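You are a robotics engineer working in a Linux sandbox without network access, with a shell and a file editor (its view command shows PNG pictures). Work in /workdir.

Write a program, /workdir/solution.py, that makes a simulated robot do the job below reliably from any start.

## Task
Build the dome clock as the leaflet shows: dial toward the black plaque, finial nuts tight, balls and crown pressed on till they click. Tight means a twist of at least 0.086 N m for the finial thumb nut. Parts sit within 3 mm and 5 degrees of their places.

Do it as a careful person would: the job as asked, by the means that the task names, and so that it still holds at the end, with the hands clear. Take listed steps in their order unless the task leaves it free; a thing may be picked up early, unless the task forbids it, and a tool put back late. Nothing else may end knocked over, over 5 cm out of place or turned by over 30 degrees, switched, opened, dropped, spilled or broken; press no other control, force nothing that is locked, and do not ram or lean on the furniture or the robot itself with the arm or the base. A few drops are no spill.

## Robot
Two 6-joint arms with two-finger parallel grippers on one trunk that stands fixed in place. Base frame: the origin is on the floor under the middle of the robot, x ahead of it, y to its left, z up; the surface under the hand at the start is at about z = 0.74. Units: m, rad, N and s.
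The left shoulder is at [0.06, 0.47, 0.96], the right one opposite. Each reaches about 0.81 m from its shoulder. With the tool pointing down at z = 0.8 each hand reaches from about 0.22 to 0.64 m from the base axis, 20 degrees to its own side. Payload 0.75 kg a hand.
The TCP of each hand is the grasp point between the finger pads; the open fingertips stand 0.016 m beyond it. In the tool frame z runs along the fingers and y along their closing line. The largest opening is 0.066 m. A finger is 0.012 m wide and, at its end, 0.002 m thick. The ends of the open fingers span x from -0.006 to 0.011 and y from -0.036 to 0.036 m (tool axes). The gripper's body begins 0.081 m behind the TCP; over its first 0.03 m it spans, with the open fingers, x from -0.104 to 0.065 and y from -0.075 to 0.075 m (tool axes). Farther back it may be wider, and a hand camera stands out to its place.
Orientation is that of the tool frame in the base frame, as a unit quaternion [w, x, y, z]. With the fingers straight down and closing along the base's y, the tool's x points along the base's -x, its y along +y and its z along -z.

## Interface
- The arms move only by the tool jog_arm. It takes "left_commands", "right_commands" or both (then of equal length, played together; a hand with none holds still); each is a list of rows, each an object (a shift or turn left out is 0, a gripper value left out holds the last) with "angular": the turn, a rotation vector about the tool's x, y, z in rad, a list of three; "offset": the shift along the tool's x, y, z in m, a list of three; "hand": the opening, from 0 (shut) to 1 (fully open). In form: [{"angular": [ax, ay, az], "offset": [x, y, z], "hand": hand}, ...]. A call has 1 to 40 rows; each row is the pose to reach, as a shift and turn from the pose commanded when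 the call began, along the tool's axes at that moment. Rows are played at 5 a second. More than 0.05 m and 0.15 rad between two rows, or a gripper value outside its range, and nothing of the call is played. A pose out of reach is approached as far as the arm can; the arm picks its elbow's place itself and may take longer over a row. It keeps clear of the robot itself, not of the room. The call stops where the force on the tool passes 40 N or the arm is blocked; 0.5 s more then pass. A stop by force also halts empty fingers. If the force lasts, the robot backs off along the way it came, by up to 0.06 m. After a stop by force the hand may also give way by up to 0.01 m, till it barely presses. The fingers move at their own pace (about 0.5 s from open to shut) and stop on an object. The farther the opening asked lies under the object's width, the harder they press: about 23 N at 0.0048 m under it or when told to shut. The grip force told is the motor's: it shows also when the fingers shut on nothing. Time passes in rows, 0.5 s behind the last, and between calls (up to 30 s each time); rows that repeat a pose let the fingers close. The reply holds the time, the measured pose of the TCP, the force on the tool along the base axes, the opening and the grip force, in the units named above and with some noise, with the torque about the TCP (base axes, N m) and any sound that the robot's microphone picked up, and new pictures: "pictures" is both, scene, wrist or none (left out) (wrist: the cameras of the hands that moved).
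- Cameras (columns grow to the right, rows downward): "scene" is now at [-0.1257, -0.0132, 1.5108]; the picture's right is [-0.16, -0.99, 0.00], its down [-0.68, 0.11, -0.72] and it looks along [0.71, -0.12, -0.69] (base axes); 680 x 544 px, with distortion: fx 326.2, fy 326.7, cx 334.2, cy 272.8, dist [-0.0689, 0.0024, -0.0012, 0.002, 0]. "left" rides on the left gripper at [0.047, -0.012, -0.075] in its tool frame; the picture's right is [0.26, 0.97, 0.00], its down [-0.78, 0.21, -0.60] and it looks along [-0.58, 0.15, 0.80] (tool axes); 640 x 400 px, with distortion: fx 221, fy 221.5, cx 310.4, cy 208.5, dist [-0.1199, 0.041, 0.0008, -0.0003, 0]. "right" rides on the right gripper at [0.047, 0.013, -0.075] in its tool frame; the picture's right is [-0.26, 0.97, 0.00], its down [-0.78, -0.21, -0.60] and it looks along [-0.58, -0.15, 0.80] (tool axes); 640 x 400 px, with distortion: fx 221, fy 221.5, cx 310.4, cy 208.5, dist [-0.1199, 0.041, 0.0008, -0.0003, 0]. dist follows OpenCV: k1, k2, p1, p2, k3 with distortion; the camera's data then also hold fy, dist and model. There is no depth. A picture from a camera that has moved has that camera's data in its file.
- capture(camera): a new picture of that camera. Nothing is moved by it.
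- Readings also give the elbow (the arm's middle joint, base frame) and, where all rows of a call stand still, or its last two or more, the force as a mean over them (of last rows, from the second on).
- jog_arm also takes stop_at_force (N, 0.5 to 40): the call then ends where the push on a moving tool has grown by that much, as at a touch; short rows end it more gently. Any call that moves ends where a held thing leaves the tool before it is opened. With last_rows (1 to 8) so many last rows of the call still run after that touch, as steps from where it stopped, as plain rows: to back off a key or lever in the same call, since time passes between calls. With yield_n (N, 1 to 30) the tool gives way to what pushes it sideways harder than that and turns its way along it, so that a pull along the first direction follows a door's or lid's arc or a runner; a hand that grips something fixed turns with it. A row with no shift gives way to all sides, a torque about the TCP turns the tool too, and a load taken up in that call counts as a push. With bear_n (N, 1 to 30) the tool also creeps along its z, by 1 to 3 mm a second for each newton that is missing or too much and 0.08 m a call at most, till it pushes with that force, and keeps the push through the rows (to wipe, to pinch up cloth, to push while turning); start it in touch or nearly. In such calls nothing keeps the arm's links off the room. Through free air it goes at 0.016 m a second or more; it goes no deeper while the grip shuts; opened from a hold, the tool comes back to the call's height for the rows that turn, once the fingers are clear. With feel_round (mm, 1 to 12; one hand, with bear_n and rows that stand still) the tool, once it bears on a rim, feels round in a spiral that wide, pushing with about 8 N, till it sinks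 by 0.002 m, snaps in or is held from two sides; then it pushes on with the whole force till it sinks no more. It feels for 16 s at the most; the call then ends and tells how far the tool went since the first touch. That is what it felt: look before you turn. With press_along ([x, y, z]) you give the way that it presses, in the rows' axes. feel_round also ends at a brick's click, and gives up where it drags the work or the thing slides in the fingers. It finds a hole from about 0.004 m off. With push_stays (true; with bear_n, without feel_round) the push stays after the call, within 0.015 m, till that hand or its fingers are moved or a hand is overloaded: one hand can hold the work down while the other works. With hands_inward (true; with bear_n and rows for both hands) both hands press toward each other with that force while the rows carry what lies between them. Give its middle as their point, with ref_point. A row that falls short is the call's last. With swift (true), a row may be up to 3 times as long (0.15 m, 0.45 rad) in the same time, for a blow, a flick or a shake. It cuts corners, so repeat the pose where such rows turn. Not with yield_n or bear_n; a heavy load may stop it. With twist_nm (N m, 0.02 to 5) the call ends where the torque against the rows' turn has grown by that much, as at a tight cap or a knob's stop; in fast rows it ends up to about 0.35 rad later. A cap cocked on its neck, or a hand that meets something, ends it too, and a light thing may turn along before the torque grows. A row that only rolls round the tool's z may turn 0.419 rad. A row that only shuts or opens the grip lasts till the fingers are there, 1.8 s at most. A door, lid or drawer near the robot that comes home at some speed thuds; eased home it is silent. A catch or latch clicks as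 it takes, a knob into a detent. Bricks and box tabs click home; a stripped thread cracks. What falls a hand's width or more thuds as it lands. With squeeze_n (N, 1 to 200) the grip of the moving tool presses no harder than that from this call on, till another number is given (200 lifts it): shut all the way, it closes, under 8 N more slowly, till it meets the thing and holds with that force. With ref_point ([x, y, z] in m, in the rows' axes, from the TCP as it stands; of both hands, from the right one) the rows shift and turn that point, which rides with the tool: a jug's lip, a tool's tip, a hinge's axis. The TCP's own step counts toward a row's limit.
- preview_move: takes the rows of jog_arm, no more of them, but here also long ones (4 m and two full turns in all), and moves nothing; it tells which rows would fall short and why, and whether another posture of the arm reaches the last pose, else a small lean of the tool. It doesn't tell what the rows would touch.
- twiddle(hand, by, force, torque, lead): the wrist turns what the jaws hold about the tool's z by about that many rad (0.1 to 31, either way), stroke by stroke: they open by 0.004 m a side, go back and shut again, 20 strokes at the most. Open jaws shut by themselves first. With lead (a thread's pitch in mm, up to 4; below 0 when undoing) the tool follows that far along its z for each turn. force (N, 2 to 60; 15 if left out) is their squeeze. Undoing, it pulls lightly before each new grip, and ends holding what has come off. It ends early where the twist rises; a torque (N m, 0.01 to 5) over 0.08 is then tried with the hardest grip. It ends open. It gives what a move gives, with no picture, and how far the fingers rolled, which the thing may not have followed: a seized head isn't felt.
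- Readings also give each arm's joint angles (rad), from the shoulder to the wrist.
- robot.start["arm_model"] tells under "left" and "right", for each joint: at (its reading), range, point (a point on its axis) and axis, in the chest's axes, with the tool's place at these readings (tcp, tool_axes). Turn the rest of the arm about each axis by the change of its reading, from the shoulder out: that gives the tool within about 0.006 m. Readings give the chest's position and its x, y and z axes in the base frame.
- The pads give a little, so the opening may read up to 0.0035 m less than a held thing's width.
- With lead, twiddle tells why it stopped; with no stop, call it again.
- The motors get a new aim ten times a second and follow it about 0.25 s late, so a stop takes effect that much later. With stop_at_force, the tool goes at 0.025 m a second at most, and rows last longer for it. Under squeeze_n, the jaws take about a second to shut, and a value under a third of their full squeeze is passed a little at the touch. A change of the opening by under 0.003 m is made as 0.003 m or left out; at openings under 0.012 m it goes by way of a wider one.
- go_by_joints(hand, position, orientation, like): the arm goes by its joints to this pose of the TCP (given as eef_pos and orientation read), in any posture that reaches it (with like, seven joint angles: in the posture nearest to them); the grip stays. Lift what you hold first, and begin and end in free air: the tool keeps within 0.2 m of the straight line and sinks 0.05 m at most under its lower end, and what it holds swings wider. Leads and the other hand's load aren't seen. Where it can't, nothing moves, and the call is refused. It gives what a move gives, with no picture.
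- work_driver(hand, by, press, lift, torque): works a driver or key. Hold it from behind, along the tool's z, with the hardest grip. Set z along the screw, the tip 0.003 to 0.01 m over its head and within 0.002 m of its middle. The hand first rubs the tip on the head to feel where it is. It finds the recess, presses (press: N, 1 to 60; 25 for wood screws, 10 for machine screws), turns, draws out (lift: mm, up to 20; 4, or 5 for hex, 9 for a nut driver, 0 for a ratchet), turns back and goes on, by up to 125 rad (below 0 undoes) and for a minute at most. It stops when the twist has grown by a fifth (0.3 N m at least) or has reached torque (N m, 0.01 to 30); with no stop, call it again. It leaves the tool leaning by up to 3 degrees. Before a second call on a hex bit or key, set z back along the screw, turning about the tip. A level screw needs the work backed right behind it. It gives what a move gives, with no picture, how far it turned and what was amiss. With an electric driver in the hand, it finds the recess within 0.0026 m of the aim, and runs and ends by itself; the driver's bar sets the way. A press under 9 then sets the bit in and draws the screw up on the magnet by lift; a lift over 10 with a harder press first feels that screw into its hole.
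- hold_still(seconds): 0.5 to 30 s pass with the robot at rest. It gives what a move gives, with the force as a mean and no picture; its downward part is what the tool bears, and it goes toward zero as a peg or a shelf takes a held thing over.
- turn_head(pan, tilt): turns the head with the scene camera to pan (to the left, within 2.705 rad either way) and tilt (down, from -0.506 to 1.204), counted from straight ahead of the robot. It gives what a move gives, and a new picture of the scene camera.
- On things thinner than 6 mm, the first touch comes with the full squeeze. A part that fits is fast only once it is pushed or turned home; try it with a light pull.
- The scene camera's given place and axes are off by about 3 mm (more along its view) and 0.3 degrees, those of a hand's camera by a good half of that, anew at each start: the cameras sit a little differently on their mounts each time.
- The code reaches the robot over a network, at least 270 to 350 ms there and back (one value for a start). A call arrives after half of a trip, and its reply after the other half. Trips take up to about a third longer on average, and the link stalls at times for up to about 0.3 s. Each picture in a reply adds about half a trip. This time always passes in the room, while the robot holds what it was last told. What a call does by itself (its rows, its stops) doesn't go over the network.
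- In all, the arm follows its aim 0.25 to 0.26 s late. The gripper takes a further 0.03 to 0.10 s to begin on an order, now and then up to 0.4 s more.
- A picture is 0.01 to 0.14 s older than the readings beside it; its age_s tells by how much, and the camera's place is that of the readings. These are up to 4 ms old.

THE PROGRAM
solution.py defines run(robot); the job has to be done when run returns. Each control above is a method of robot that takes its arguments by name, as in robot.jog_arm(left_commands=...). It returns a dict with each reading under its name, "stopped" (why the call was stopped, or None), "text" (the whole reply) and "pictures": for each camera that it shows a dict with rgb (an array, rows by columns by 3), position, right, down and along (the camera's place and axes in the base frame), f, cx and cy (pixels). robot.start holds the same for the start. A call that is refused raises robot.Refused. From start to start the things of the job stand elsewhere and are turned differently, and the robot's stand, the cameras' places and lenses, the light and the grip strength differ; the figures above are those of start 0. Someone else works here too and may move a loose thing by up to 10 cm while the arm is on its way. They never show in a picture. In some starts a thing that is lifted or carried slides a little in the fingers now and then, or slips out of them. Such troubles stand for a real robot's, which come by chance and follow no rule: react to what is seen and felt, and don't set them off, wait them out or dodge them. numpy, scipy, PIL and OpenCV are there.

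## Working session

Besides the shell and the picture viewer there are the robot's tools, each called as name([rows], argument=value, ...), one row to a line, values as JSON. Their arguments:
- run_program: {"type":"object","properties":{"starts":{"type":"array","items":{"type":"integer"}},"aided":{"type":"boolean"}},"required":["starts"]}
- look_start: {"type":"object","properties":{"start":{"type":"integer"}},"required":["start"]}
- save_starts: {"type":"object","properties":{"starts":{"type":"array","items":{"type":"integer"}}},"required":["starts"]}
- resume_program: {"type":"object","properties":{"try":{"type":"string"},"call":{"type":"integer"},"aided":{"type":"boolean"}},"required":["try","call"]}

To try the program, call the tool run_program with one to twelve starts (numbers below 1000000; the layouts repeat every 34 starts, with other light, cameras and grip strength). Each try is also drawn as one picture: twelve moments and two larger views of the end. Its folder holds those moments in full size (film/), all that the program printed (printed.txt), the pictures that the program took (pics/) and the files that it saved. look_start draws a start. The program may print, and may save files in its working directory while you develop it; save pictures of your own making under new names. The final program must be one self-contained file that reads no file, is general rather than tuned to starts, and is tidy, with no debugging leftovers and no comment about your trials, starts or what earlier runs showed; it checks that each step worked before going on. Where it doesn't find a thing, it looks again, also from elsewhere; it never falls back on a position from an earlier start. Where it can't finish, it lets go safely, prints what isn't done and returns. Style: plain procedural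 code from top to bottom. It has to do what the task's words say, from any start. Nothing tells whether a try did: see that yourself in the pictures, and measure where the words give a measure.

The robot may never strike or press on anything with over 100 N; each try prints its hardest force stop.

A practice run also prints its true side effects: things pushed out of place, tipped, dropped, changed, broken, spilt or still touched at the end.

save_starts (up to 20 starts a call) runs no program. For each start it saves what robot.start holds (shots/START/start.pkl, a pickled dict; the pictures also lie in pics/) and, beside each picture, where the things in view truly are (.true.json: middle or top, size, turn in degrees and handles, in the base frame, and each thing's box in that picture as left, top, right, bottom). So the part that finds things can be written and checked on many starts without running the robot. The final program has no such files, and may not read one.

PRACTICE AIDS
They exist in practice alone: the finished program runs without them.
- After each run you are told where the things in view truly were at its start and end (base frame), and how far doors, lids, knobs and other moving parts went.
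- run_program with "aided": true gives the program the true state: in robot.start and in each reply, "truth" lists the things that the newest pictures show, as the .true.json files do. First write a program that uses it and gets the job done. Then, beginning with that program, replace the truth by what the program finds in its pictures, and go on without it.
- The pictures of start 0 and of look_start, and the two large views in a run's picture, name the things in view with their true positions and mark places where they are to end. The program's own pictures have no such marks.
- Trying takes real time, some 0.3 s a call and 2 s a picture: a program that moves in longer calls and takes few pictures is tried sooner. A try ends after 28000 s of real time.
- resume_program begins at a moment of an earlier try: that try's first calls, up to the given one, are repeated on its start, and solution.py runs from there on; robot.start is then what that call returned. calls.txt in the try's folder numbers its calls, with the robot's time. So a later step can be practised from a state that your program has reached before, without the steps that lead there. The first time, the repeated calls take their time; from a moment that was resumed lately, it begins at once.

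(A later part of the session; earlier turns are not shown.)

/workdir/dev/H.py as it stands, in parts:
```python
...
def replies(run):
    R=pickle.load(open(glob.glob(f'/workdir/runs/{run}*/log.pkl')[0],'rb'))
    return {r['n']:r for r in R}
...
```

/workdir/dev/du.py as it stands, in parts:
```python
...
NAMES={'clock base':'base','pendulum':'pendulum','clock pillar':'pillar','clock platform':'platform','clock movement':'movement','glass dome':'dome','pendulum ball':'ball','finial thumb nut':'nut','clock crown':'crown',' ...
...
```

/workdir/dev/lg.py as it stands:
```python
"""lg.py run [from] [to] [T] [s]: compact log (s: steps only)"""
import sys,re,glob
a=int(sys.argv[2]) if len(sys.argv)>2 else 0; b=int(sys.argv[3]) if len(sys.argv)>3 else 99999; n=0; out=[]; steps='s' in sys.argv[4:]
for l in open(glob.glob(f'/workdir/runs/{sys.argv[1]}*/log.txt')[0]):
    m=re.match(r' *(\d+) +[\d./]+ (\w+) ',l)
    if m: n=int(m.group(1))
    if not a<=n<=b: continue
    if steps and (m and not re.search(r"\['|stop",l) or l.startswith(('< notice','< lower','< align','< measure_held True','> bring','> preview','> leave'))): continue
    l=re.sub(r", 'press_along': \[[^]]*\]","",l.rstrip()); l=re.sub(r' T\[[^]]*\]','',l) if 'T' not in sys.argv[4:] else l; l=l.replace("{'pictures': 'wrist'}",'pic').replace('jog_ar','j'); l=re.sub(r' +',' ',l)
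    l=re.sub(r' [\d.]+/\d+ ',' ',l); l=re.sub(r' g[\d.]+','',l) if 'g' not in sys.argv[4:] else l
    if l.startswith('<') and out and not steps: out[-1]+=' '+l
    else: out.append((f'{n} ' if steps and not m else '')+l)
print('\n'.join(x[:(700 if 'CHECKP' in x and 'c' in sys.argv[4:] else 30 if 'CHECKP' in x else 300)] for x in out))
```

run_program(starts=[400,401,402,403,404,405,406,407,408,409,410,411], aided=true)

```text
start 400: the program ran to its end; ended at 2485 s after 1311 calls; force stops 0; side effects: none; picture: runs/043_start400/film.png
truly, at the start (base frame, m): clock base middle [0.572, 0.181, 0.796], turned -16.0 degrees; pendulum middle [0.367, 0.211, 0.772], turned -113.0 degrees; clock pillar middle [0.45, 0.5, 0.783], turned -90.0 degrees; clock pillar middle [0.45, 0.444, 0.783], turned -90.0 degrees; clock platform middle [0.508, 0.465, 0.766], turned -90.0 degrees; clock movement middle [0.335, 0.012, 0.776], turned 158.0 degrees; glass dome middle [0.628, -0.136, 0.851], turned -161.0 degrees; pendulum ball middle [0.316, 0.504, 0.749], turned -31.0 degrees; pendulum ball middle [0.663, 0.328, 0.749], turned 180.0 degrees; pendulum ball middle [0.306, 0.29, 0.749], turned -5.0 degrees; pendulum ball middle [0.576, 0.401, 0.749], turned 161.0 degrees; finial thumb nut middle [0.297, 0.195, 0.748], turned -7.0 degrees; finial thumb nut middle [0.389, -0.264, 0.748], turned -84.0 degrees; clock crown middle [0.309, 0.112, 0.748], turned -132.0 degrees; crown block middle [0.36, -0.14, 0.749], turned -90.0 degrees; clock parts board middle [0.45, 0.415, 0.751], turned -90.0 degrees
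truly, at the end (base frame, m): clock base middle [0.345, 0.001, 0.796], turned -57.0 degrees; pendulum middle [0.345, 0.002, 0.8], turned -145.0 degrees; clock pillar middle [0.372, -0.04, 0.803], turned -163.0 degrees; clock pillar middle [0.319, 0.043, 0.803], turned -117.0 degrees; clock platform middle [0.346, 0.001, 0.844], turned 122.0 degrees; clock movement middle [0.344, 0.0, 0.878], turned -58.0 degrees; glass dome middle [0.347, 0.002, 0.871], turned -128.0 degrees; pendulum ball middle [0.321, 0.006, 0.796], turned 155.0 degrees; pendulum ball middle [0.341, -0.023, 0.796], turned 126.0 degrees; pendulum ball middle [0.35, 0.026, 0.796], turned 92.0 degrees; pendulum ball middle [0.37, -0.003, 0.796], turned 135.0 degrees; finial thumb nut middle [0.319, 0.043, 0.856], turned -2.0 degrees; finial thumb nut middle [0.372, -0.04, 0.856], turned -91.0 degrees; clock crown middle [0.346, 0.001, 0.922], turned 140.0 degrees; clock parts board middle [0.45, 0.415, 0.751], turned -90.0 degrees
INJECT {'movement': 'way', 'crown': 'lift', 'pendulum': 'lift'}
!! 71 At placing the base: the movement slipped from the fingers.
!! 142 At the pendulum: the pendulum slipped from the fingers.
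!! 1167 At the crown: the crown slipped from the fingers.
calls 1308 sim 2484 real 2752

start 401: the program ran to its end; ended at 2748 s after 1409 calls; force stops 0; side effects: none; picture: runs/043_start401/film.png
truly, at the start (base frame, m): clock base middle [0.348, 0.027, 0.796], turned -18.0 degrees; pendulum middle [0.263, 0.277, 0.772], turned -4.0 degrees; clock pillar middle [0.4, 0.35, 0.783], turned -90.0 degrees; clock pillar middle [0.4, 0.294, 0.783], turned -90.0 degrees; clock platform middle [0.458, 0.315, 0.766], turned -90.0 degrees; clock movement middle [0.51, -0.098, 0.776], turned 176.0 degrees; glass dome middle [0.512, -0.336, 0.851], turned -164.0 degrees; pendulum ball middle [0.533, 0.319, 0.749], turned 66.0 degrees; pendulum ball middle [0.613, 0.105, 0.749], turned -21.0 degrees; pendulum ball middle [0.254, 0.429, 0.749], turned 73.0 degrees; pendulum ball middle [0.569, 0.149, 0.749], turned -72.0 degrees; finial thumb nut middle [0.218, 0.063, 0.748], turned 2.0 degrees; finial thumb nut middle [0.297, -0.401, 0.748], turned -69.0 degrees; clock crown middle [0.486, -0.045, 0.748], turned -166.0 degrees; clock parts board middle [0.4, 0.265, 0.751], turned -90.0 degrees; crown block middle [0.31, -0.29, 0.749], turned -90.0 degrees
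truly, at the end (base frame, m): clock base middle [0.312, -0.011, 0.796], turned -67.0 degrees; pendulum middle [0.312, -0.01, 0.8], turned -67.0 degrees; clock pillar middle [0.332, -0.055, 0.803], turned -142.0 degrees; clock pillar middle [0.293, 0.036, 0.803], turned -101.0 degrees; clock platform middle [0.312, -0.009, 0.844], turned -67.0 degrees; clock movement middle [0.311, -0.011, 0.878], turned -66.0 degrees; glass dome middle [0.313, -0.01, 0.871], turned -112.0 degrees; pendulum ball middle [0.289, -0.001, 0.796], turned 14.0 degrees; pendulum ball middle [0.303, -0.033, 0.796], turned 32.0 degrees; pendulum ball middle [0.335, -0.02, 0.796], turned -117.0 degrees; pendulum ball middle [0.322, 0.013, 0.796], turned -179.0 degrees; finial thumb nut middle [0.332, -0.055, 0.856], turned -148.0 degrees; finial thumb nut middle [0.293, 0.035, 0.856], turned -121.0 degrees; clock crown middle [0.313, -0.01, 0.922], turned -148.0 degrees; crown block middle [0.31, -0.29, 0.749], turned -90.0 degrees
INJECT {'crown': 'lift', 'pendulum': 'way', 'pillar': 'lift'}
!! 167 At placing the base: the nut is not where it was.
!! 270 At the pendulum: the pendulum slipped from the fingers.
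!! 726 At the pillars: the pillar slipped from the fingers.
!! 1235 At the crown: the crown slipped from the fingers.
calls 1407 sim 2748 real 2898

start 402: the program ran to its end; ended at 3600 s after 1694 calls; force stops 3, the hardest at 58 N; side effects: none; picture: runs/043_start402/film.png
truly, at the start (base frame, m): clock base middle [0.472, -0.036, 0.796], turned -85.0 degrees; pendulum middle [0.637, 0.042, 0.772], turned -71.0 degrees; clock pillar middle [0.519, 0.323, 0.783], turned -107.0 degrees; clock pillar middle [0.503, 0.27, 0.783], turned -107.0 degrees; clock platform middle [0.565, 0.273, 0.766], turned -107.0 degrees; clock movement middle [0.617, -0.092, 0.776], turned 143.0 degrees; glass dome middle [0.523, -0.275, 0.851], turned 58.0 degrees; pendulum ball middle [0.313, -0.069, 0.749], turned -78.0 degrees; pendulum ball middle [0.321, 0.068, 0.749], turned 134.0 degrees; pendulum ball middle [0.35, 0.185, 0.749], turned 178.0 degrees; pendulum ball middle [0.294, 0.153, 0.749], turned -68.0 degrees; finial thumb nut middle [0.351, 0.0, 0.748], turned 171.0 degrees; finial thumb nut middle [0.369, -0.22, 0.748], turned -87.0 degrees; clock crown middle [0.361, -0.435, 0.748], turned -76.0 degrees; crown block middle [0.36, -0.34, 0.749], turned -90.0 degrees; clock parts board middle [0.495, 0.242, 0.751], turned -107.0 degrees
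truly, at the end (base frame, m): clock base middle [0.326, 0.001, 0.796], turned -83.0 degrees; pendulum middle [0.327, 0.002, 0.8], turned -174.0 degrees; clock pillar middle [0.333, -0.046, 0.803], turned -146.0 degrees; clock pillar middle [0.322, 0.05, 0.803], turned -129.0 degrees; clock platform middle [0.328, 0.002, 0.844], turned -83.0 degrees; clock movement middle [0.326, 0.001, 0.878], turned -83.0 degrees; glass dome middle [0.328, 0.004, 0.871], turned 97.0 degrees; pendulum ball middle [0.311, -0.018, 0.796], turned 169.0 degrees; pendulum ball middle [0.343, 0.021, 0.796], turned 87.0 degrees; pendulum ball middle [0.308, 0.018, 0.796], turned 92.0 degrees; finial thumb nut middle [0.322, 0.05, 0.856], turned -94.0 degrees; finial thumb nut middle [0.333, -0.047, 0.856], turned -96.0 degrees; clock crown middle [0.328, 0.002, 0.922], turned -132.0 degrees; crown block middle [0.36, -0.34, 0.749], turned -90.0 degrees
INJECT {'pendulum': 'way', 'platform': 'lift', 'movement': 'lift'}
!! 50 At finding the parts: the movement is not where it was.
!! 222 At placing the base: the fingers didn't shut on the base.
!! 293 At the pendulum: the pendulum slipped from the fingers.
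!! 455 At the balls: the ball slipped from the fingers.
!! 889 At the platform: the platform slipped from the fingers.
!! 1343 At the movement: the movement slipped from the fingers.
!! 1407 At the movement: the movement slipped from the fingers.
calls 1690 sim 3600 real 3701

start 403: the program ran to its end; ended at 3072 s after 1629 calls; force stops 0; side effects: none; picture: runs/043_start403/film.png
truly, at the start (base frame, m): clock base middle [0.318, 0.016, 0.796], turned -80.0 degrees; pendulum middle [0.569, 0.225, 0.772], turned -27.0 degrees; clock pillar middle [0.407, 0.4, 0.783], turned -94.0 degrees; clock pillar middle [0.403, 0.345, 0.783], turned -94.0 degrees; clock platform middle [0.462, 0.361, 0.766], turned -94.0 degrees; clock movement middle [0.267, -0.157, 0.776], turned -3.0 degrees; glass dome middle [0.525, -0.314, 0.851], turned 59.0 degrees; pendulum ball middle [0.553, 0.321, 0.749], turned 120.0 degrees; pendulum ball middle [0.57, 0.11, 0.749], turned 117.0 degrees; pendulum ball middle [0.249, 0.169, 0.749], turned -124.0 degrees; pendulum ball middle [0.499, 0.0, 0.749], turned -4.0 degrees; finial thumb nut middle [0.389, -0.221, 0.748], turned 103.0 degrees; finial thumb nut middle [0.488, -0.119, 0.748], turned -78.0 degrees; clock crown middle [0.444, -0.096, 0.748], turned -113.0 degrees; crown block middle [0.31, -0.24, 0.749], turned -90.0 degrees; clock parts board middle [0.401, 0.316, 0.751], turned -94.0 degrees
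truly, at the end (base frame, m): clock base middle [0.317, 0.02, 0.796], turned -79.0 degrees; pendulum middle [0.318, 0.02, 0.8], turned -80.0 degrees; clock pillar middle [0.328, -0.028, 0.803], turned -145.0 degrees; clock pillar middle [0.309, 0.068, 0.803], turned -125.0 degrees; clock platform middle [0.318, 0.02, 0.844], turned -80.0 degrees; clock movement middle [0.316, 0.02, 0.878], turned -80.0 degrees; glass dome middle [0.318, 0.021, 0.871], turned 86.0 degrees; pendulum ball middle [0.304, 0.0, 0.796], turned 148.0 degrees; pendulum ball middle [0.333, 0.041, 0.796], turned 101.0 degrees; pendulum ball middle [0.298, 0.035, 0.796], turned 54.0 degrees; pendulum ball middle [0.338, 0.006, 0.796], turned 15.0 degrees; finial thumb nut middle [0.327, -0.028, 0.856], turned -119.0 degrees; finial thumb nut middle [0.308, 0.068, 0.856], turned -85.0 degrees; clock crown middle [0.318, 0.021, 0.922], turned -85.0 degrees; crown block middle [0.31, -0.24, 0.749], turned -90.0 degrees; clock parts board middle [0.4, 0.316, 0.751], turned -94.0 degrees
INJECT {'pillar': 'way', 'nut': 'lift', 'crown': 'lift'}
!! 276 At the balls: the ball is not where it was.
!! 535 At the pillars: the pillar slipped from the fingers.
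!! 699 At the nuts: the nut slipped from the fingers.
!! 1233 At the movement: the movement doesn't go on.
!! 1377 At the movement: the movement doesn't go on.
!! 1471 At the crown: the crown slipped from the fingers.
calls 1629 sim 3072 real 2974

start 404: the program ran to its end; ended at 1656 s after 798 calls; force stops 0; side effects: none; picture: runs/043_start404/film.png
truly, at the start (base frame, m): clock base middle [0.504, 0.114, 0.796], turned -145.0 degrees; pendulum middle [0.447, 0.535, 0.772], turned 21.0 degrees; clock pillar middle [0.508, 0.442, 0.783], turned -88.0 degrees; clock pillar middle [0.51, 0.386, 0.783], turned -88.0 degrees; clock platform middle [0.567, 0.409, 0.766], turned -88.0 degrees; clock movement middle [0.453, -0.091, 0.776], turned 30.0 degrees; glass dome middle [0.573, -0.306, 0.851], turned 139.0 degrees; pendulum ball middle [0.472, 0.254, 0.757], turned 50.0 degrees; pendulum ball middle [0.396, 0.282, 0.749], turned 76.0 degrees; pendulum ball middle [0.381, 0.352, 0.749], turned -135.0 degrees; pendulum ball middle [0.383, 0.477, 0.749], turned 158.0 degrees; finial thumb nut middle [0.363, 0.106, 0.748], turned 7.0 degrees; finial thumb nut middle [0.352, 0.25, 0.748], turned 116.0 degrees; clock crown middle [0.633, -0.154, 0.748], turned 77.0 degrees; crown block middle [0.41, -0.19, 0.749], turned -90.0 degrees; clock parts board middle [0.511, 0.357, 0.751], turned -88.0 degrees
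truly, at the end (base frame, m): clock base middle [0.378, -0.005, 0.796], turned -90.0 degrees; pendulum middle [0.378, -0.005, 0.8], turned 0.0 degrees; clock pillar middle [0.378, -0.053, 0.803], turned 136.0 degrees; clock pillar middle [0.379, 0.044, 0.803], turned -133.0 degrees; clock platform middle [0.534, 0.228, 0.753], turned -89.0 degrees; clock movement middle [0.453, -0.091, 0.776], turned 30.0 degrees; glass dome middle [0.573, -0.306, 0.851], turned 139.0 degrees; pendulum ball middle [0.361, 0.012, 0.796], turned -176.0 degrees; pendulum ball middle [0.396, -0.023, 0.796], turned 1.0 degrees; pendulum ball middle [0.361, -0.023, 0.796], turned 104.0 degrees; pendulum ball middle [0.396, 0.013, 0.796], turned -110.0 degrees; finial thumb nut middle [0.315, 0.156, 0.748], turned -143.0 degrees; finial thumb nut middle [0.352, 0.25, 0.748], turned 116.0 degrees; clock crown middle [0.633, -0.154, 0.748], turned 77.0 degrees; crown block middle [0.41, -0.19, 0.749], turned -90.0 degrees
INJECT {'platform': 'way', 'movement': 'lift', 'pendulum': 'way'}
!! 147 At the pendulum: the pendulum slipped from the fingers.
!! 634 At the platform: the platform slipped from the fingers.
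!! 673 At the platform: no hand can bring the platform to its place.
!! 698 At the platform: no hand can bring the platform to its place.
!! 723 At the platform: no hand can bring the platform to its place.
!! 748 At the platform: no hand can bring the platform to its place.
!! 773 At the platform: no hand can bring the platform to its place.
!! 798 At the platform: no hand can bring the platform to its place.
FAILED at the platform
calls 798 sim 1656 real 2063

start 405: the program ran to its end; ended at 2633 s after 1388 calls; force stops 0; side effects: none; picture: runs/043_start405/film.png
truly, at the start (base frame, m): clock base middle [0.517, 0.094, 0.796], turned -85.0 degrees; pendulum middle [0.286, 0.218, 0.772], turned -159.0 degrees; clock pillar middle [0.375, 0.51, 0.783], turned -95.0 degrees; clock pillar middle [0.369, 0.454, 0.783], turned -95.0 degrees; clock platform middle [0.429, 0.47, 0.766], turned -95.0 degrees; clock movement middle [0.5, 0.247, 0.776], turned -123.0 degrees; glass dome middle [0.567, -0.183, 0.851], turned 170.0 degrees; pendulum ball middle [0.496, 0.329, 0.749], turned 151.0 degrees; pendulum ball middle [0.51, 0.414, 0.749], turned -127.0 degrees; pendulum ball middle [0.549, 0.335, 0.749], turned 76.0 degrees; pendulum ball middle [0.264, 0.121, 0.749], turned 89.0 degrees; finial thumb nut middle [0.376, 0.104, 0.748], turned -20.0 degrees; finial thumb nut middle [0.421, -0.063, 0.748], turned -160.0 degrees; clock crown middle [0.287, 0.05, 0.748], turned 30.0 degrees; clock parts board middle [0.367, 0.425, 0.751], turned -95.0 degrees; crown block middle [0.31, -0.14, 0.749], turned -90.0 degrees
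truly, at the end (base frame, m): clock base middle [0.304, -0.025, 0.796], turned -108.0 degrees; pendulum middle [0.305, -0.025, 0.8], turned 162.0 degrees; clock pillar middle [0.291, -0.071, 0.803], turned 157.0 degrees; clock pillar middle [0.32, 0.022, 0.803], turned -147.0 degrees; clock platform middle [0.305, -0.025, 0.844], turned 72.0 degrees; clock movement middle [0.303, -0.024, 0.878], turned -107.0 degrees; glass dome middle [0.307, -0.024, 0.871], turned -163.0 degrees; pendulum ball middle [0.283, -0.037, 0.796], turned 27.0 degrees; pendulum ball middle [0.317, -0.047, 0.796], turned 169.0 degrees; pendulum ball middle [0.294, -0.003, 0.796], turned 73.0 degrees; pendulum ball middle [0.328, -0.013, 0.796], turned 70.0 degrees; finial thumb nut middle [0.291, -0.072, 0.856], turned -83.0 degrees; finial thumb nut middle [0.32, 0.022, 0.856], turned -109.0 degrees; clock crown middle [0.305, -0.024, 0.922], turned -72.0 degrees; clock parts board middle [0.366, 0.426, 0.751], turned -95.0 degrees
INJECT {'nut': 'lift', 'crown': 'way', 'pillar': 'lift'}
!! 68 At placing the base: the nut slipped from the fingers.
!! 119 At placing the base: the crown slipped from the fingers.
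!! 682 At the pillars: the pillar slipped from the fingers.
calls 1382 sim 2632 real 2834

start 406: the program ran to its end; ended at 3685 s after 1656 calls; force stops 0; side effects: none; picture: runs/043_start406/film.png
truly, at the start (base frame, m): clock base middle [0.49, -0.001, 0.796], turned 78.0 degrees; pendulum middle [0.391, 0.307, 0.78], turned -130.0 degrees; clock pillar middle [0.511, 0.415, 0.783], turned -122.0 degrees; clock pillar middle [0.481, 0.368, 0.783], turned -122.0 degrees; clock platform middle [0.541, 0.355, 0.766], turned -122.0 degrees; clock movement middle [0.374, -0.308, 0.776], turned 15.0 degrees; glass dome middle [0.42, -0.18, 0.851], turned -91.0 degrees; pendulum ball middle [0.257, 0.065, 0.749], turned -15.0 degrees; pendulum ball middle [0.37, 0.528, 0.749], turned 179.0 degrees; pendulum ball middle [0.279, 0.299, 0.749], turned 164.0 degrees; pendulum ball middle [0.46, 0.155, 0.749], turned -37.0 degrees; finial thumb nut middle [0.296, 0.002, 0.748], turned -135.0 degrees; finial thumb nut middle [0.351, 0.117, 0.748], turned 61.0 degrees; clock crown middle [0.351, -0.046, 0.748], turned -43.0 degrees; crown block middle [0.31, -0.24, 0.749], turned -90.0 degrees; clock parts board middle [0.465, 0.344, 0.751], turned -122.0 degrees
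truly, at the end (base frame, m): clock base middle [0.295, 0.009, 0.796], turned 80.0 degrees; pendulum middle [0.294, 0.009, 0.8], turned 169.0 degrees; clock pillar middle [0.285, -0.039, 0.803], turned 179.0 degrees; clock pillar middle [0.302, 0.058, 0.803], turned -161.0 degrees; clock platform middle [0.293, 0.009, 0.844], turned -100.0 degrees; clock movement middle [0.295, 0.009, 0.878], turned 80.0 degrees; glass dome middle [0.42, -0.18, 0.851], turned -91.0 degrees; pendulum ball middle [0.274, -0.005, 0.796], turned 57.0 degrees; pendulum ball middle [0.308, -0.011, 0.796], turned 154.0 degrees; pendulum ball middle [0.28, 0.03, 0.796], turned 62.0 degrees; finial thumb nut middle [0.286, -0.039, 0.856], turned 81.0 degrees; finial thumb nut middle [0.302, 0.057, 0.856], turned 49.0 degrees; clock crown middle [0.22, -0.044, 0.749], turned -122.0 degrees; crown block middle [0.31, -0.24, 0.749], turned -90.0 degrees; clock parts board middle [0.462, 0.341, 0.751], turned -122.0 degrees
INJECT {'movement': 'way', 'pendulum': 'lift', 'platform': 'way'}
!! 184 At the pendulum: the pendulum slipped from the fingers.
!! 700 At the platform: the platform is not where it was.
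!! 740 At the platform: the platform slipped from the fingers.
!! 818 At the platform: the fingers didn't shut on the platform.
!! 1267 At the movement: the movement slipped from the fingers.
!! 1317 At the movement: the movement slipped from the fingers.
!! 1394 At the movement: the movement slipped from the fingers.
!! 1515 At the crown: no hand can bring the crown to its place.
!! 1538 At the crown: no hand can bring the crown to its place.
!! 1561 At the crown: no hand can bring the crown to its place.
!! 1584 At the crown: no hand can bring the crown to its place.
!! 1607 At the crown: no hand can bring the crown to its place.
!! 1630 At the crown: no hand can bring the crown to its place.
!! 1653 At the crown: no hand can bring the crown to its place.
FAILED at the crown
calls 1653 sim 3685 real 4154

start 407: the program ran to its end; ended at 2682 s after 1463 calls; force stops 0; side effects: none; picture: runs/043_start407/film.png
truly, at the start (base frame, m): clock base middle [0.432, 0.041, 0.796], turned 5.0 degrees; pendulum middle [0.54, 0.323, 0.772], turned 17.0 degrees; clock pillar middle [0.391, 0.482, 0.783], turned -112.0 degrees; clock pillar middle [0.37, 0.43, 0.783], turned -112.0 degrees; clock platform middle [0.431, 0.428, 0.766], turned -112.0 degrees; clock movement middle [0.358, -0.11, 0.776], turned 108.0 degrees; glass dome middle [0.502, -0.305, 0.851], turned 65.0 degrees; pendulum ball middle [0.357, 0.288, 0.757], turned 37.0 degrees; pendulum ball middle [0.318, 0.035, 0.749], turned -124.0 degrees; pendulum ball middle [0.232, 0.031, 0.749], turned 4.0 degrees; pendulum ball middle [0.304, 0.126, 0.749], turned 33.0 degrees; finial thumb nut middle [0.507, -0.149, 0.748], turned -142.0 degrees; finial thumb nut middle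 [0.395, 0.163, 0.748], turned -135.0 degrees; clock crown middle [0.361, -0.27, 0.748], turned 158.0 degrees; crown block middle [0.31, -0.19, 0.749], turned -90.0 degrees; clock parts board middle [0.358, 0.404, 0.751], turned -112.0 degrees
truly, at the end (base frame, m): clock base middle [0.293, 0.017, 0.796], turned 40.0 degrees; pendulum middle [0.292, 0.018, 0.8], turned -50.0 degrees; clock pillar middle [0.254, -0.013, 0.803], turned 151.0 degrees; clock pillar middle [0.329, 0.049, 0.803], turned 165.0 degrees; clock platform middle [0.291, 0.018, 0.844], turned 40.0 degrees; clock movement middle [0.292, 0.017, 0.878], turned 39.0 degrees; glass dome middle [0.293, 0.018, 0.871], turned 104.0 degrees; pendulum ball middle [0.316, 0.016, 0.796], turned 67.0 degrees; pendulum ball middle [0.267, 0.02, 0.796], turned -112.0 degrees; pendulum ball middle [0.289, -0.007, 0.796], turned -90.0 degrees; pendulum ball middle [0.294, 0.043, 0.796], turned -4.0 degrees; finial thumb nut middle [0.33, 0.049, 0.856], turned -147.0 degrees; finial thumb nut middle [0.254, -0.014, 0.856], turned 21.0 degrees; clock crown middle [0.291, 0.019, 0.922], turned -73.0 degrees; clock parts board middle [0.358, 0.404, 0.751], turned -112.0 degrees
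INJECT {'crown': 'lift', 'pillar': 'lift', 'nut': 'way'}
!! 570 At the pillars: the pillar slipped from the fingers.
!! 696 At the platform: the platform is not where it was.
!! 774 At the nuts: the nut slipped from the fingers.
!! 1208 At the crown: the crown slipped from the fingers.
calls 1462 sim 2682 real 2803

start 408: the program ran to its end; ended at 3195 s after 1594 calls; force stops 1, the hardest at 43 N; side effects: none; picture: runs/043_start408/film.png
truly, at the start (base frame, m): clock base middle [0.615, -0.067, 0.796], turned 2.0 degrees; pendulum middle [0.465, 0.044, 0.772], turned 25.0 degrees; clock pillar middle [0.45, 0.317, 0.783], turned -98.0 degrees; clock pillar middle [0.442, 0.261, 0.783], turned -98.0 degrees; clock platform middle [0.502, 0.274, 0.766], turned -98.0 degrees; clock movement middle [0.441, -0.118, 0.776], turned 53.0 degrees; glass dome middle [0.626, -0.333, 0.851], turned -145.0 degrees; pendulum ball middle [0.503, -0.105, 0.749], turned 106.0 degrees; pendulum ball middle [0.363, 0.02, 0.749], turned -75.0 degrees; pendulum ball middle [0.63, 0.115, 0.749], turned 76.0 degrees; pendulum ball middle [0.609, 0.351, 0.749], turned 34.0 degrees; finial thumb nut middle [0.431, -0.213, 0.748], turned -145.0 degrees; finial thumb nut middle [0.354, -0.051, 0.748], turned -8.0 degrees; clock crown middle [0.366, -0.146, 0.748], turned 83.0 degrees; clock parts board middle [0.438, 0.233, 0.751], turned -98.0 degrees; crown block middle [0.41, -0.34, 0.749], turned -90.0 degrees
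truly, at the end (base frame, m): clock base middle [0.379, -0.014, 0.796], turned -95.0 degrees; pendulum middle [0.38, -0.014, 0.8], turned -5.0 degrees; clock pillar middle [0.375, -0.062, 0.803], turned -43.0 degrees; clock pillar middle [0.384, 0.035, 0.803], turned -126.0 degrees; clock platform middle [0.379, -0.013, 0.844], turned -95.0 degrees; clock movement middle [0.378, -0.013, 0.878], turned -96.0 degrees; glass dome middle [0.38, -0.013, 0.871], turned -103.0 degrees; pendulum ball middle [0.361, -0.03, 0.796], turned -94.0 degrees; pendulum ball middle [0.364, 0.005, 0.796], turned -47.0 degrees; finial thumb nut middle [0.384, 0.035, 0.856], turned -140.0 degrees; finial thumb nut middle [0.376, -0.063, 0.856], turned -138.0 degrees; clock crown middle [0.38, -0.013, 0.922], turned -142.0 degrees; crown block middle [0.41, -0.34, 0.749], turned -90.0 degrees
INJECT {'pendulum': 'lift', 'pillar': 'way', 'platform': 'lift'}
!! 100 At placing the base: the pendulum slipped from the fingers.
!! 792 At the pillars: the pillar slipped from the fingers.
!! 917 At the platform: the platform slipped from the fingers.
!! 1403 At the movement: the fingers didn't shut on the movement.
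calls 1592 sim 3195 real 3226

start 409: the program ran to its end; ended at 2845 s after 1463 calls; force stops 0; side effects: none; picture: runs/043_start409/film.png
truly, at the start (base frame, m): clock base middle [0.501, -0.049, 0.796], turned -168.0 degrees; pendulum middle [0.336, -0.001, 0.772], turned -47.0 degrees; clock pillar middle [0.501, 0.318, 0.783], turned -93.0 degrees; clock pillar middle [0.497, 0.262, 0.783], turned -93.0 degrees; clock platform middle [0.556, 0.28, 0.766], turned -93.0 degrees; clock movement middle [0.344, -0.17, 0.776], turned 43.0 degrees; glass dome middle [0.541, -0.409, 0.851], turned 131.0 degrees; pendulum ball middle [0.366, 0.313, 0.749], turned -112.0 degrees; pendulum ball middle [0.238, 0.099, 0.749], turned 43.0 degrees; pendulum ball middle [0.295, 0.172, 0.749], turned 121.0 degrees; pendulum ball middle [0.279, 0.386, 0.749], turned 13.0 degrees; finial thumb nut middle [0.307, -0.234, 0.748], turned 159.0 degrees; finial thumb nut middle [0.456, -0.23, 0.748], turned 128.0 degrees; clock crown middle [0.398, -0.315, 0.748], turned 7.0 degrees; crown block middle [0.31, -0.29, 0.749], turned -90.0 degrees; clock parts board middle [0.496, 0.233, 0.751], turned -93.0 degrees
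truly, at the end (base frame, m): clock base middle [0.296, 0.029, 0.796], turned -134.0 degrees; pendulum middle [0.297, 0.028, 0.8], turned -45.0 degrees; clock pillar middle [0.262, -0.007, 0.803], turned -141.0 degrees; clock pillar middle [0.331, 0.063, 0.803], turned -128.0 degrees; clock platform middle [0.296, 0.028, 0.844], turned -134.0 degrees; clock movement middle [0.295, 0.03, 0.878], turned -134.0 degrees; glass dome middle [0.297, 0.03, 0.871], turned -169.0 degrees; pendulum ball middle [0.322, 0.028, 0.796], turned 130.0 degrees; pendulum ball middle [0.297, 0.003, 0.796], turned 25.0 degrees; pendulum ball middle [0.296, 0.053, 0.796], turned 176.0 degrees; pendulum ball middle [0.272, 0.028, 0.796], turned 25.0 degrees; finial thumb nut middle [0.331, 0.063, 0.856], turned 180.0 degrees; finial thumb nut middle [0.263, -0.007, 0.856], turned -42.0 degrees; clock crown middle [0.296, 0.028, 0.922], turned -145.0 degrees; crown block middle [0.31, -0.29, 0.749], turned -90.0 degrees
INJECT {'pillar': 'lift', 'platform': 'lift', 'nut': 'way'}
!! 577 At the pillars: the pillar slipped from the fingers.
!! 715 At the platform: the platform slipped from the fingers.
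!! 763 At the platform: the platform is not where it was.
!! 843 At the nuts: the nut slipped from the fingers.
calls 1462 sim 2845 real 2914

start 410: the program ran to its end; ended at 3202 s after 1504 calls; force stops 0; side effects: none; picture: runs/043_start410/film.png
truly, at the start (base frame, m): clock base middle [0.573, 0.013, 0.796], turned 131.0 degrees; pendulum middle [0.489, 0.494, 0.772], turned 24.0 degrees; clock pillar middle [0.433, 0.341, 0.783], turned -92.0 degrees; clock pillar middle [0.431, 0.285, 0.783], turned -92.0 degrees; clock platform middle [0.49, 0.303, 0.766], turned -92.0 degrees; clock movement middle [0.325, -0.011, 0.776], turned -83.0 degrees; glass dome middle [0.638, -0.314, 0.851], turned 58.0 degrees; pendulum ball middle [0.621, 0.339, 0.749], turned 52.0 degrees; pendulum ball middle [0.582, 0.23, 0.749], turned -117.0 degrees; pendulum ball middle [0.368, 0.073, 0.749], turned 67.0 degrees; pendulum ball middle [0.407, -0.061, 0.749], turned 57.0 degrees; finial thumb nut middle [0.427, -0.01, 0.748], turned 160.0 degrees; finial thumb nut middle [0.577, -0.157, 0.748], turned 99.0 degrees; clock crown middle [0.368, -0.319, 0.748], turned 33.0 degrees; clock parts board middle [0.43, 0.256, 0.751], turned -92.0 degrees; crown block middle [0.41, -0.24, 0.749], turned -90.0 degrees
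truly, at the end (base frame, m): clock base middle [0.377, 0.006, 0.796], turned 87.0 degrees; pendulum middle [0.376, 0.006, 0.8], turned -2.0 degrees; clock pillar middle [0.374, -0.042, 0.803], turned -21.0 degrees; clock pillar middle [0.378, 0.055, 0.803], turned -110.0 degrees; clock platform middle [0.376, 0.007, 0.844], turned 88.0 degrees; clock movement middle [0.377, 0.006, 0.878], turned 88.0 degrees; glass dome middle [0.378, 0.006, 0.871], turned 100.0 degrees; pendulum ball middle [0.393, -0.012, 0.796], turned 6.0 degrees; pendulum ball middle [0.359, 0.024, 0.796], turned -87.0 degrees; pendulum ball middle [0.358, -0.011, 0.796], turned 52.0 degrees; pendulum ball middle [0.394, 0.024, 0.796], turned 26.0 degrees; finial thumb nut middle [0.378, 0.055, 0.856], turned -94.0 degrees; finial thumb nut middle [0.374, -0.043, 0.856], turned -97.0 degrees; clock crown middle [0.375, 0.006, 0.922], turned -95.0 degrees
INJECT {'platform': 'lift', 'nut': 'lift', 'movement': 'way'}
!! 69 At placing the base: the movement slipped from the fingers.
!! 121 At placing the base: the nut is not where it was.
!! 227 At placing the base: the nut slipped from the fingers.
!! 824 At the platform: the platform slipped from the fingers.
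!! 1253 At the movement: the movement slipped from the fingers.
calls 1501 sim 3202 real 3588

start 411: the program ran to its end; ended at 2548 s after 1316 calls; force stops 0; side effects: none; picture: runs/043_start411/film.png
truly, at the start (base frame, m): clock base middle [0.344, -0.008, 0.796], turned 99.0 degrees; pendulum middle [0.304, 0.488, 0.772], turned -58.0 degrees; clock pillar middle [0.355, 0.371, 0.783], turned -92.0 degrees; clock pillar middle [0.353, 0.315, 0.783], turned -92.0 degrees; clock platform middle [0.412, 0.334, 0.766], turned -92.0 degrees; clock movement middle [0.485, 0.021, 0.776], turned -16.0 degrees; glass dome middle [0.422, -0.354, 0.851], turned -18.0 degrees; pendulum ball middle [0.276, 0.25, 0.757], turned 72.0 degrees; pendulum ball middle [0.235, 0.422, 0.749], turned 3.0 degrees; pendulum ball middle [0.397, 0.17, 0.757], turned 122.0 degrees; pendulum ball middle [0.542, 0.082, 0.749], turned 52.0 degrees; finial thumb nut middle [0.222, 0.048, 0.748], turned -48.0 degrees; finial thumb nut middle [0.25, -0.361, 0.748], turned 88.0 degrees; clock crown middle [0.341, -0.218, 0.748], turned 36.0 degrees; crown block middle [0.26, -0.24, 0.749], turned -90.0 degrees; clock parts board middle [0.352, 0.286, 0.751], turned -92.0 degrees
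truly, at the end (base frame, m): clock base middle [0.344, -0.005, 0.796], turned 99.0 degrees; pendulum middle [0.344, -0.005, 0.8], turned -172.0 degrees; clock pillar middle [0.351, -0.053, 0.803], turned 7.0 degrees; clock pillar middle [0.336, 0.043, 0.803], turned -143.0 degrees; clock platform middle [0.343, -0.005, 0.844], turned -81.0 degrees; clock movement middle [0.346, -0.004, 0.878], turned 99.0 degrees; glass dome middle [0.345, -0.005, 0.871], turned 9.0 degrees; pendulum ball middle [0.359, 0.015, 0.796], turned 115.0 degrees; pendulum ball middle [0.329, -0.025, 0.796], turned 42.0 degrees; pendulum ball middle [0.324, 0.01, 0.796], turned -124.0 degrees; finial thumb nut middle [0.351, -0.054, 0.856], turned -162.0 degrees; finial thumb nut middle [0.335, 0.043, 0.856], turned -113.0 degrees; clock crown middle [0.344, -0.005, 0.922], turned -69.0 degrees; crown block middle [0.26, -0.24, 0.749], turned -90.0 degrees; clock parts board middle [0.352, 0.286, 0.751], turned -92.0 degrees
INJECT {'nut': 'lift', 'movement': 'lift', 'crown': 'lift'}
!! 75 At placing the base: the nut slipped from the fingers.
!! 1069 At the movement: the movement slipped from the fingers.
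!! 1182 At the crown: the crown slipped from the fingers.
calls 1314 sim 2548 real 2701
```

```bash
cd /workdir/dev; python lg.py 043_start404 625 700 s | cut -c1-200; cat ../tmp/p1.py; python ../tmp/p1.py 043_start404 platform | head -40
```

```text
633 DROP [539.4 235.9 869.5]y-89.4t166.7
 634 j2 L [541.9 237.3 871.4] F[-0.3, 0.1, -2.9] w35.2 ['heard: thud']
634 !! 634 At the platform: the platform slipped from the fingers.
634 > stand_back
637 > take_stock
639 > settle_base 1.0472
649 < find_rods base:l [385.1 -1.7 740.5]y-90.3t0.3
649 > search [1]
649 < find platform:l [544.2 232.5 740. ]y85.8t0.0
652 < find platform:l [544.8 235.4 740. ]y88.5t0.0
662 < true_rest platform 4 0.93 [540.8 231.4 751.5]y-88.9t171.5
662 > settle_base 0.2618
673 < find_rods base:l [385. -2. 740.7]y-90.1t0.4
673 > seat_part platform base [2] 0.0150 0.0700
673 !! 673 At the platform: no hand can bring the platform to its place.
673 > stand_back
675 > take_stock
677 > settle_base 1.0472
686 < find_rods base:l [385.1 -1.8 740.6]y-90.2t0.5
686 > search [1]
686 > settle_base 0.2618
698 < find_rods base:l [385.2 -2. 740.6]y-90.2t0.4
698 > seat_part platform base [2] 0.0150 0.0700
698 !! 698 At the platform: no hand can bring the platform to its place.
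698 > stand_back
700 > take_stock
import sys; sys.path.insert(0,'/workdir/dev')
from H import *
import S
run,name=sys.argv[1],sys.argv[2]
R=replies(run); restore(glob.glob(f'/workdir/runs/{run}*/ck_fail.pkl')[0]); S.NOW['reply']=R[max(R)]
print(state())
for r in reversed(list(R.values())):
    T=[t for t in r.get('truth',[]) if NAMES.get(t['name'])==kind_named(name)]
    if T: print([(t['centre'],t['yaw'],t['tilt']) for t in T]); break
t=THINGS[name]; here=place_of(t); cloud=obstacles([name]); own=carry(here,KINDS[t['kind']]['skin']).T
print('heading',heading_of(here)/DEG, 'leaflet',ROOM['leaflet'].min(0),ROOM['leaflet'].max(0))
for h in HANDS:
    for g in grips_on(t['kind'],here):
        p=station(h,here@g['grip'],LIFT)
        if p['cost']<np.inf:
            c=crowding(p,g['opening'],cloud,own)
            print(h,'lean %.0f'%(tilt_of(p['tool']@FLIP)/DEG),np.round(p['tool'][:3,2],2),'cost %.1f crowd %.1f'%(p['cost'],c),[round(clearance(h,q,g['opening'],cloud)*1e3,1) for q in p['path']],[round(clearance(h,q,g['opening'],own)*1e3,1) for q in p['path']][:2])
base:l [385.1  -2.1 740.6]y-90.2t0.4; board:l [516.6 360.6 740.3]y-87.8t0.0; block:l [ 417.3 -187.5  740. ]y-179.7t0.0; pillar 1:b [385.1  47.  768.4]y-45.2t0.4; pillar 2:b [384.7 -51.  768.8]y-135.2t0.4; movement:l [458.5 -86.1 739.7]y30.3t0.1; dome:l [ 580.1 -303.4  739.7]y-0.0t0.0; ball 1:b [367.5 -20.1 786.6]y-119.3t1.0; ball 2:b [367.1  15.3 786.2]y135.7t1.0; ball 3:b [402.4  15.7 785.7]y90.7t1.0; ball 4:b [402.9 -19.7 786.2]y-74.3t1.0; nut 1:l [329.  148.  747.8]y148.3t90.0; nut 2:l [364.3 240.  748. ]y107.4t90.0; crown:l [ 644.1 -134.7  748.4]y-105.6t90.0; pendulum:b [384.7  -2.4 768.2]y0.7t1.0; platform:l [539.1 231.6 750.5]y-87.0t171.7
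[([0.534, 0.228, 0.753], -89.0, 6)]
heading 113.13237470821012 leaflet [ 0.68 -0.14  0.74] [1.   0.32 1.02]
```

```bash
cd /workdir/dev; python lg.py 043_start406 1390 1540 s | cut -c1-160; grep -n "crown" ../runs/043_start406/log.txt | grep -v "notice\|CHECK" | head -20 | cut -c1-200; python - <<'E'
from H import *
R=replies('043_start406'); last=None
for n,r in R.items():
    t=[(x['centre'],x['yaw'],x['tilt']) for x in r.get('truth',[]) if NAMES.get(x['name'])=='crown']
    if t and t!=last: print(n,r['tag'],t); last=t
E
```

```text
1392 > set_down movement <r c0.9 lean50 lean40>
1393 REFUSED go_by_joints it found no way there; nothing moved
1394 j28 R [ 484.4 -408.7 828. ] F[1.1, -0.7, 0.3] w0.0 stopped in row 10 (right hand): the held thing left the tool; the commanded pose is now the measured one
1394 !! 1394 At the movement: the movement slipped from the fingers.
1394 > stand_back
1399 > take_stock
1401 > settle_base 1.0472
1411 > examine platform 1.0472
1416 < find_turn 1 [292.9 10.2 838. ]y79.8t0.0
1418 < find_turn 2 [293.1 10. 837.9]y80.1t0.0
1418 < examine [293.1 10. 837.9]y80.1t0.0
1418 > search [1]
1418 < find movement:l [ 506.8 -352.1 758.4]y-66.4t90.0
1421 < find movement:l [ 505.8 -351.1 758.4]y-64.0t90.0
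1431 < true_rest movement 4 1.35 [ 504.7 -348.8 758.1]y-59.8t90.0
1431 > take movement <r c0.9 lean50 lean40>
1444 > set_down movement <r c0.9 lean50 lean40>
1444 REFUSED go_by_joints it found no way there; nothing moved
1459 > check_front movement
1461 < front_evidence 1.27
1461 < check_front movement:l [ 501.4 -359.9 739.9]y179.4t0.1
1461 > check_front base
1464 < front_evidence 0.77
1468 < front_evidence 1.32
1468 < check_front base:l [294.4 9.9 741. ]y80.2t0.1
1468 > examine platform 0.0698
1474 < find_turn 2 [292.4 10.4 837.8]y80.7t0.0
1474 < examine [292.4 10.4 837.8]y80.7t0.0
1474 > seat_part movement platform [1] 0.0100 0.0700
1476 > take movement <r c0.4 lean0 lean0>
1499 > let_down right [286.6 11. 892.1]y-9.2t175.7 0.0100 0.0000
1506 < let_down True miss [ 0.7 0.4 -2. ] short 0.0 q3 1.09
1509 > examine movement 0.0698
1515 < find_turn 2 [292.8 10.1 841.9]y80.3t0.1
1515 < examine [292.8 10.1 841.9]y80.3t0.1
1515 CHECKPOINT 8 1515 | base:
1515 ## the crown
1515 > seat_part crown movement [24] 0.0078 0.0600
1515 !! 1515 At the crown: no hand can bring the crown to its place.
1515 > stand_back
1519 > take_stock
1521 > settle_base 1.0472
1533 > examine movement 1.0472
1538 < find_turn 2 [292.5 9.9 842.3]y80.5t0.1
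1538 < examine [292.5 9.9 842.3]y80.5t0.1
1538 > search [1]
1538 > seat_part crown movement [24] 0.0078 0.0600
1538 !! 1538 At the crown: no hand can bring the crown to its place.
1538 > stand_back
104:< find ball 1:l [255.1  66.5 740.1]y-0.0t0.0; ball 2:l [276.7 301.8 740. ]y0.0t0.0; ball 3:l [459.  156.9 740. ]y0.0t0.0; ball 4:l [367.7 531.5 740.1]y0.0t0.0; nut 1:l [342.6 106.9 748.1]y53.2t90.
193:< find ball 1:l [367.7 530.1 740.1]y0.0t0.0; ball 2:l [255.5  66.6 739.9]y0.0t0.0; ball 3:l [277.3 301.3 740.1]y-0.0t0.0; ball 4:l [459.  156.9 739.9]y-0.0t0.0; nut 1:l [343.2 107.  748. ]y57.7t90
218:< find ball 1:l [367.6 530.2 740.1]y0.0t0.0; ball 2:l [255.5  66.6 739.9]y-0.0t0.0; ball 3:l [459.  156.9 739.9]y-0.0t0.0; ball 4:l [277.3 301.3 740.1]y-0.0t0.0; nut 1:l [343.2 107.  748. ]y69.7t9
241:< find ball 1:l [367.9 530.3 740.1]y0.0t0.0; ball 2:l [255.6  66.6 739.9]y-0.0t0.0; ball 3:l [459.1 156.9 739.9]y-0.0t0.0; ball 4:l [277.5 301.3 740.1]y-0.0t0.0; nut 1:l [343.3 107.  748. ]y63.1t9
1423:< find crown:l [239.4 -52.  748.4]y-176.9t90.0
1440:< find crown:l [234.  -53.1 748.5]y169.0t90.0
1450:< find crown:l [233.8 -53.2 748.5]y174.8t90.0
1486:< true_rest crown 4 1.24 [233.6 -52.5 748.3]y-32.7t90.0
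2627:## the crown
2628:> seat_part crown movement [24] 0.0078 0.0600
2629:!! 1515 At the crown: no hand can bring the crown to its place.
2670:> seat_part crown movement [24] 0.0078 0.0600
2671:!! 1538 At the crown: no hand can bring the crown to its place.
2712:> seat_part crown movement [24] 0.0078 0.0600
2713:!! 1561 At the crown: no hand can bring the crown to its place.
2754:> seat_part crown movement [24] 0.0078 0.0600
2755:!! 1584 At the crown: no hand can bring the crown to its place.
2796:> seat_part crown movement [24] 0.0078 0.0600
2797:!! 1607 At the crown: no hand can bring the crown to its place.
2838:> seat_part crown movement [24] 0.0078 0.0600
0 start [([0.351, -0.046, 0.748], -43.0, 90)]
48 finding the parts [([0.346, -0.048, 0.749], -133.0, 90)]
49 finding the parts [([0.258, 0.007, 0.749], 65.0, 90)]
142 placing the base [([0.239, -0.017, 0.749], -122.0, 90)]
143 placing the base [([0.222, -0.042, 0.749], 56.0, 90)]
144 placing the base [([0.22, -0.044, 0.749], -123.0, 90)]
145 placing the base [([0.22, -0.044, 0.749], -122.0, 90)]
```

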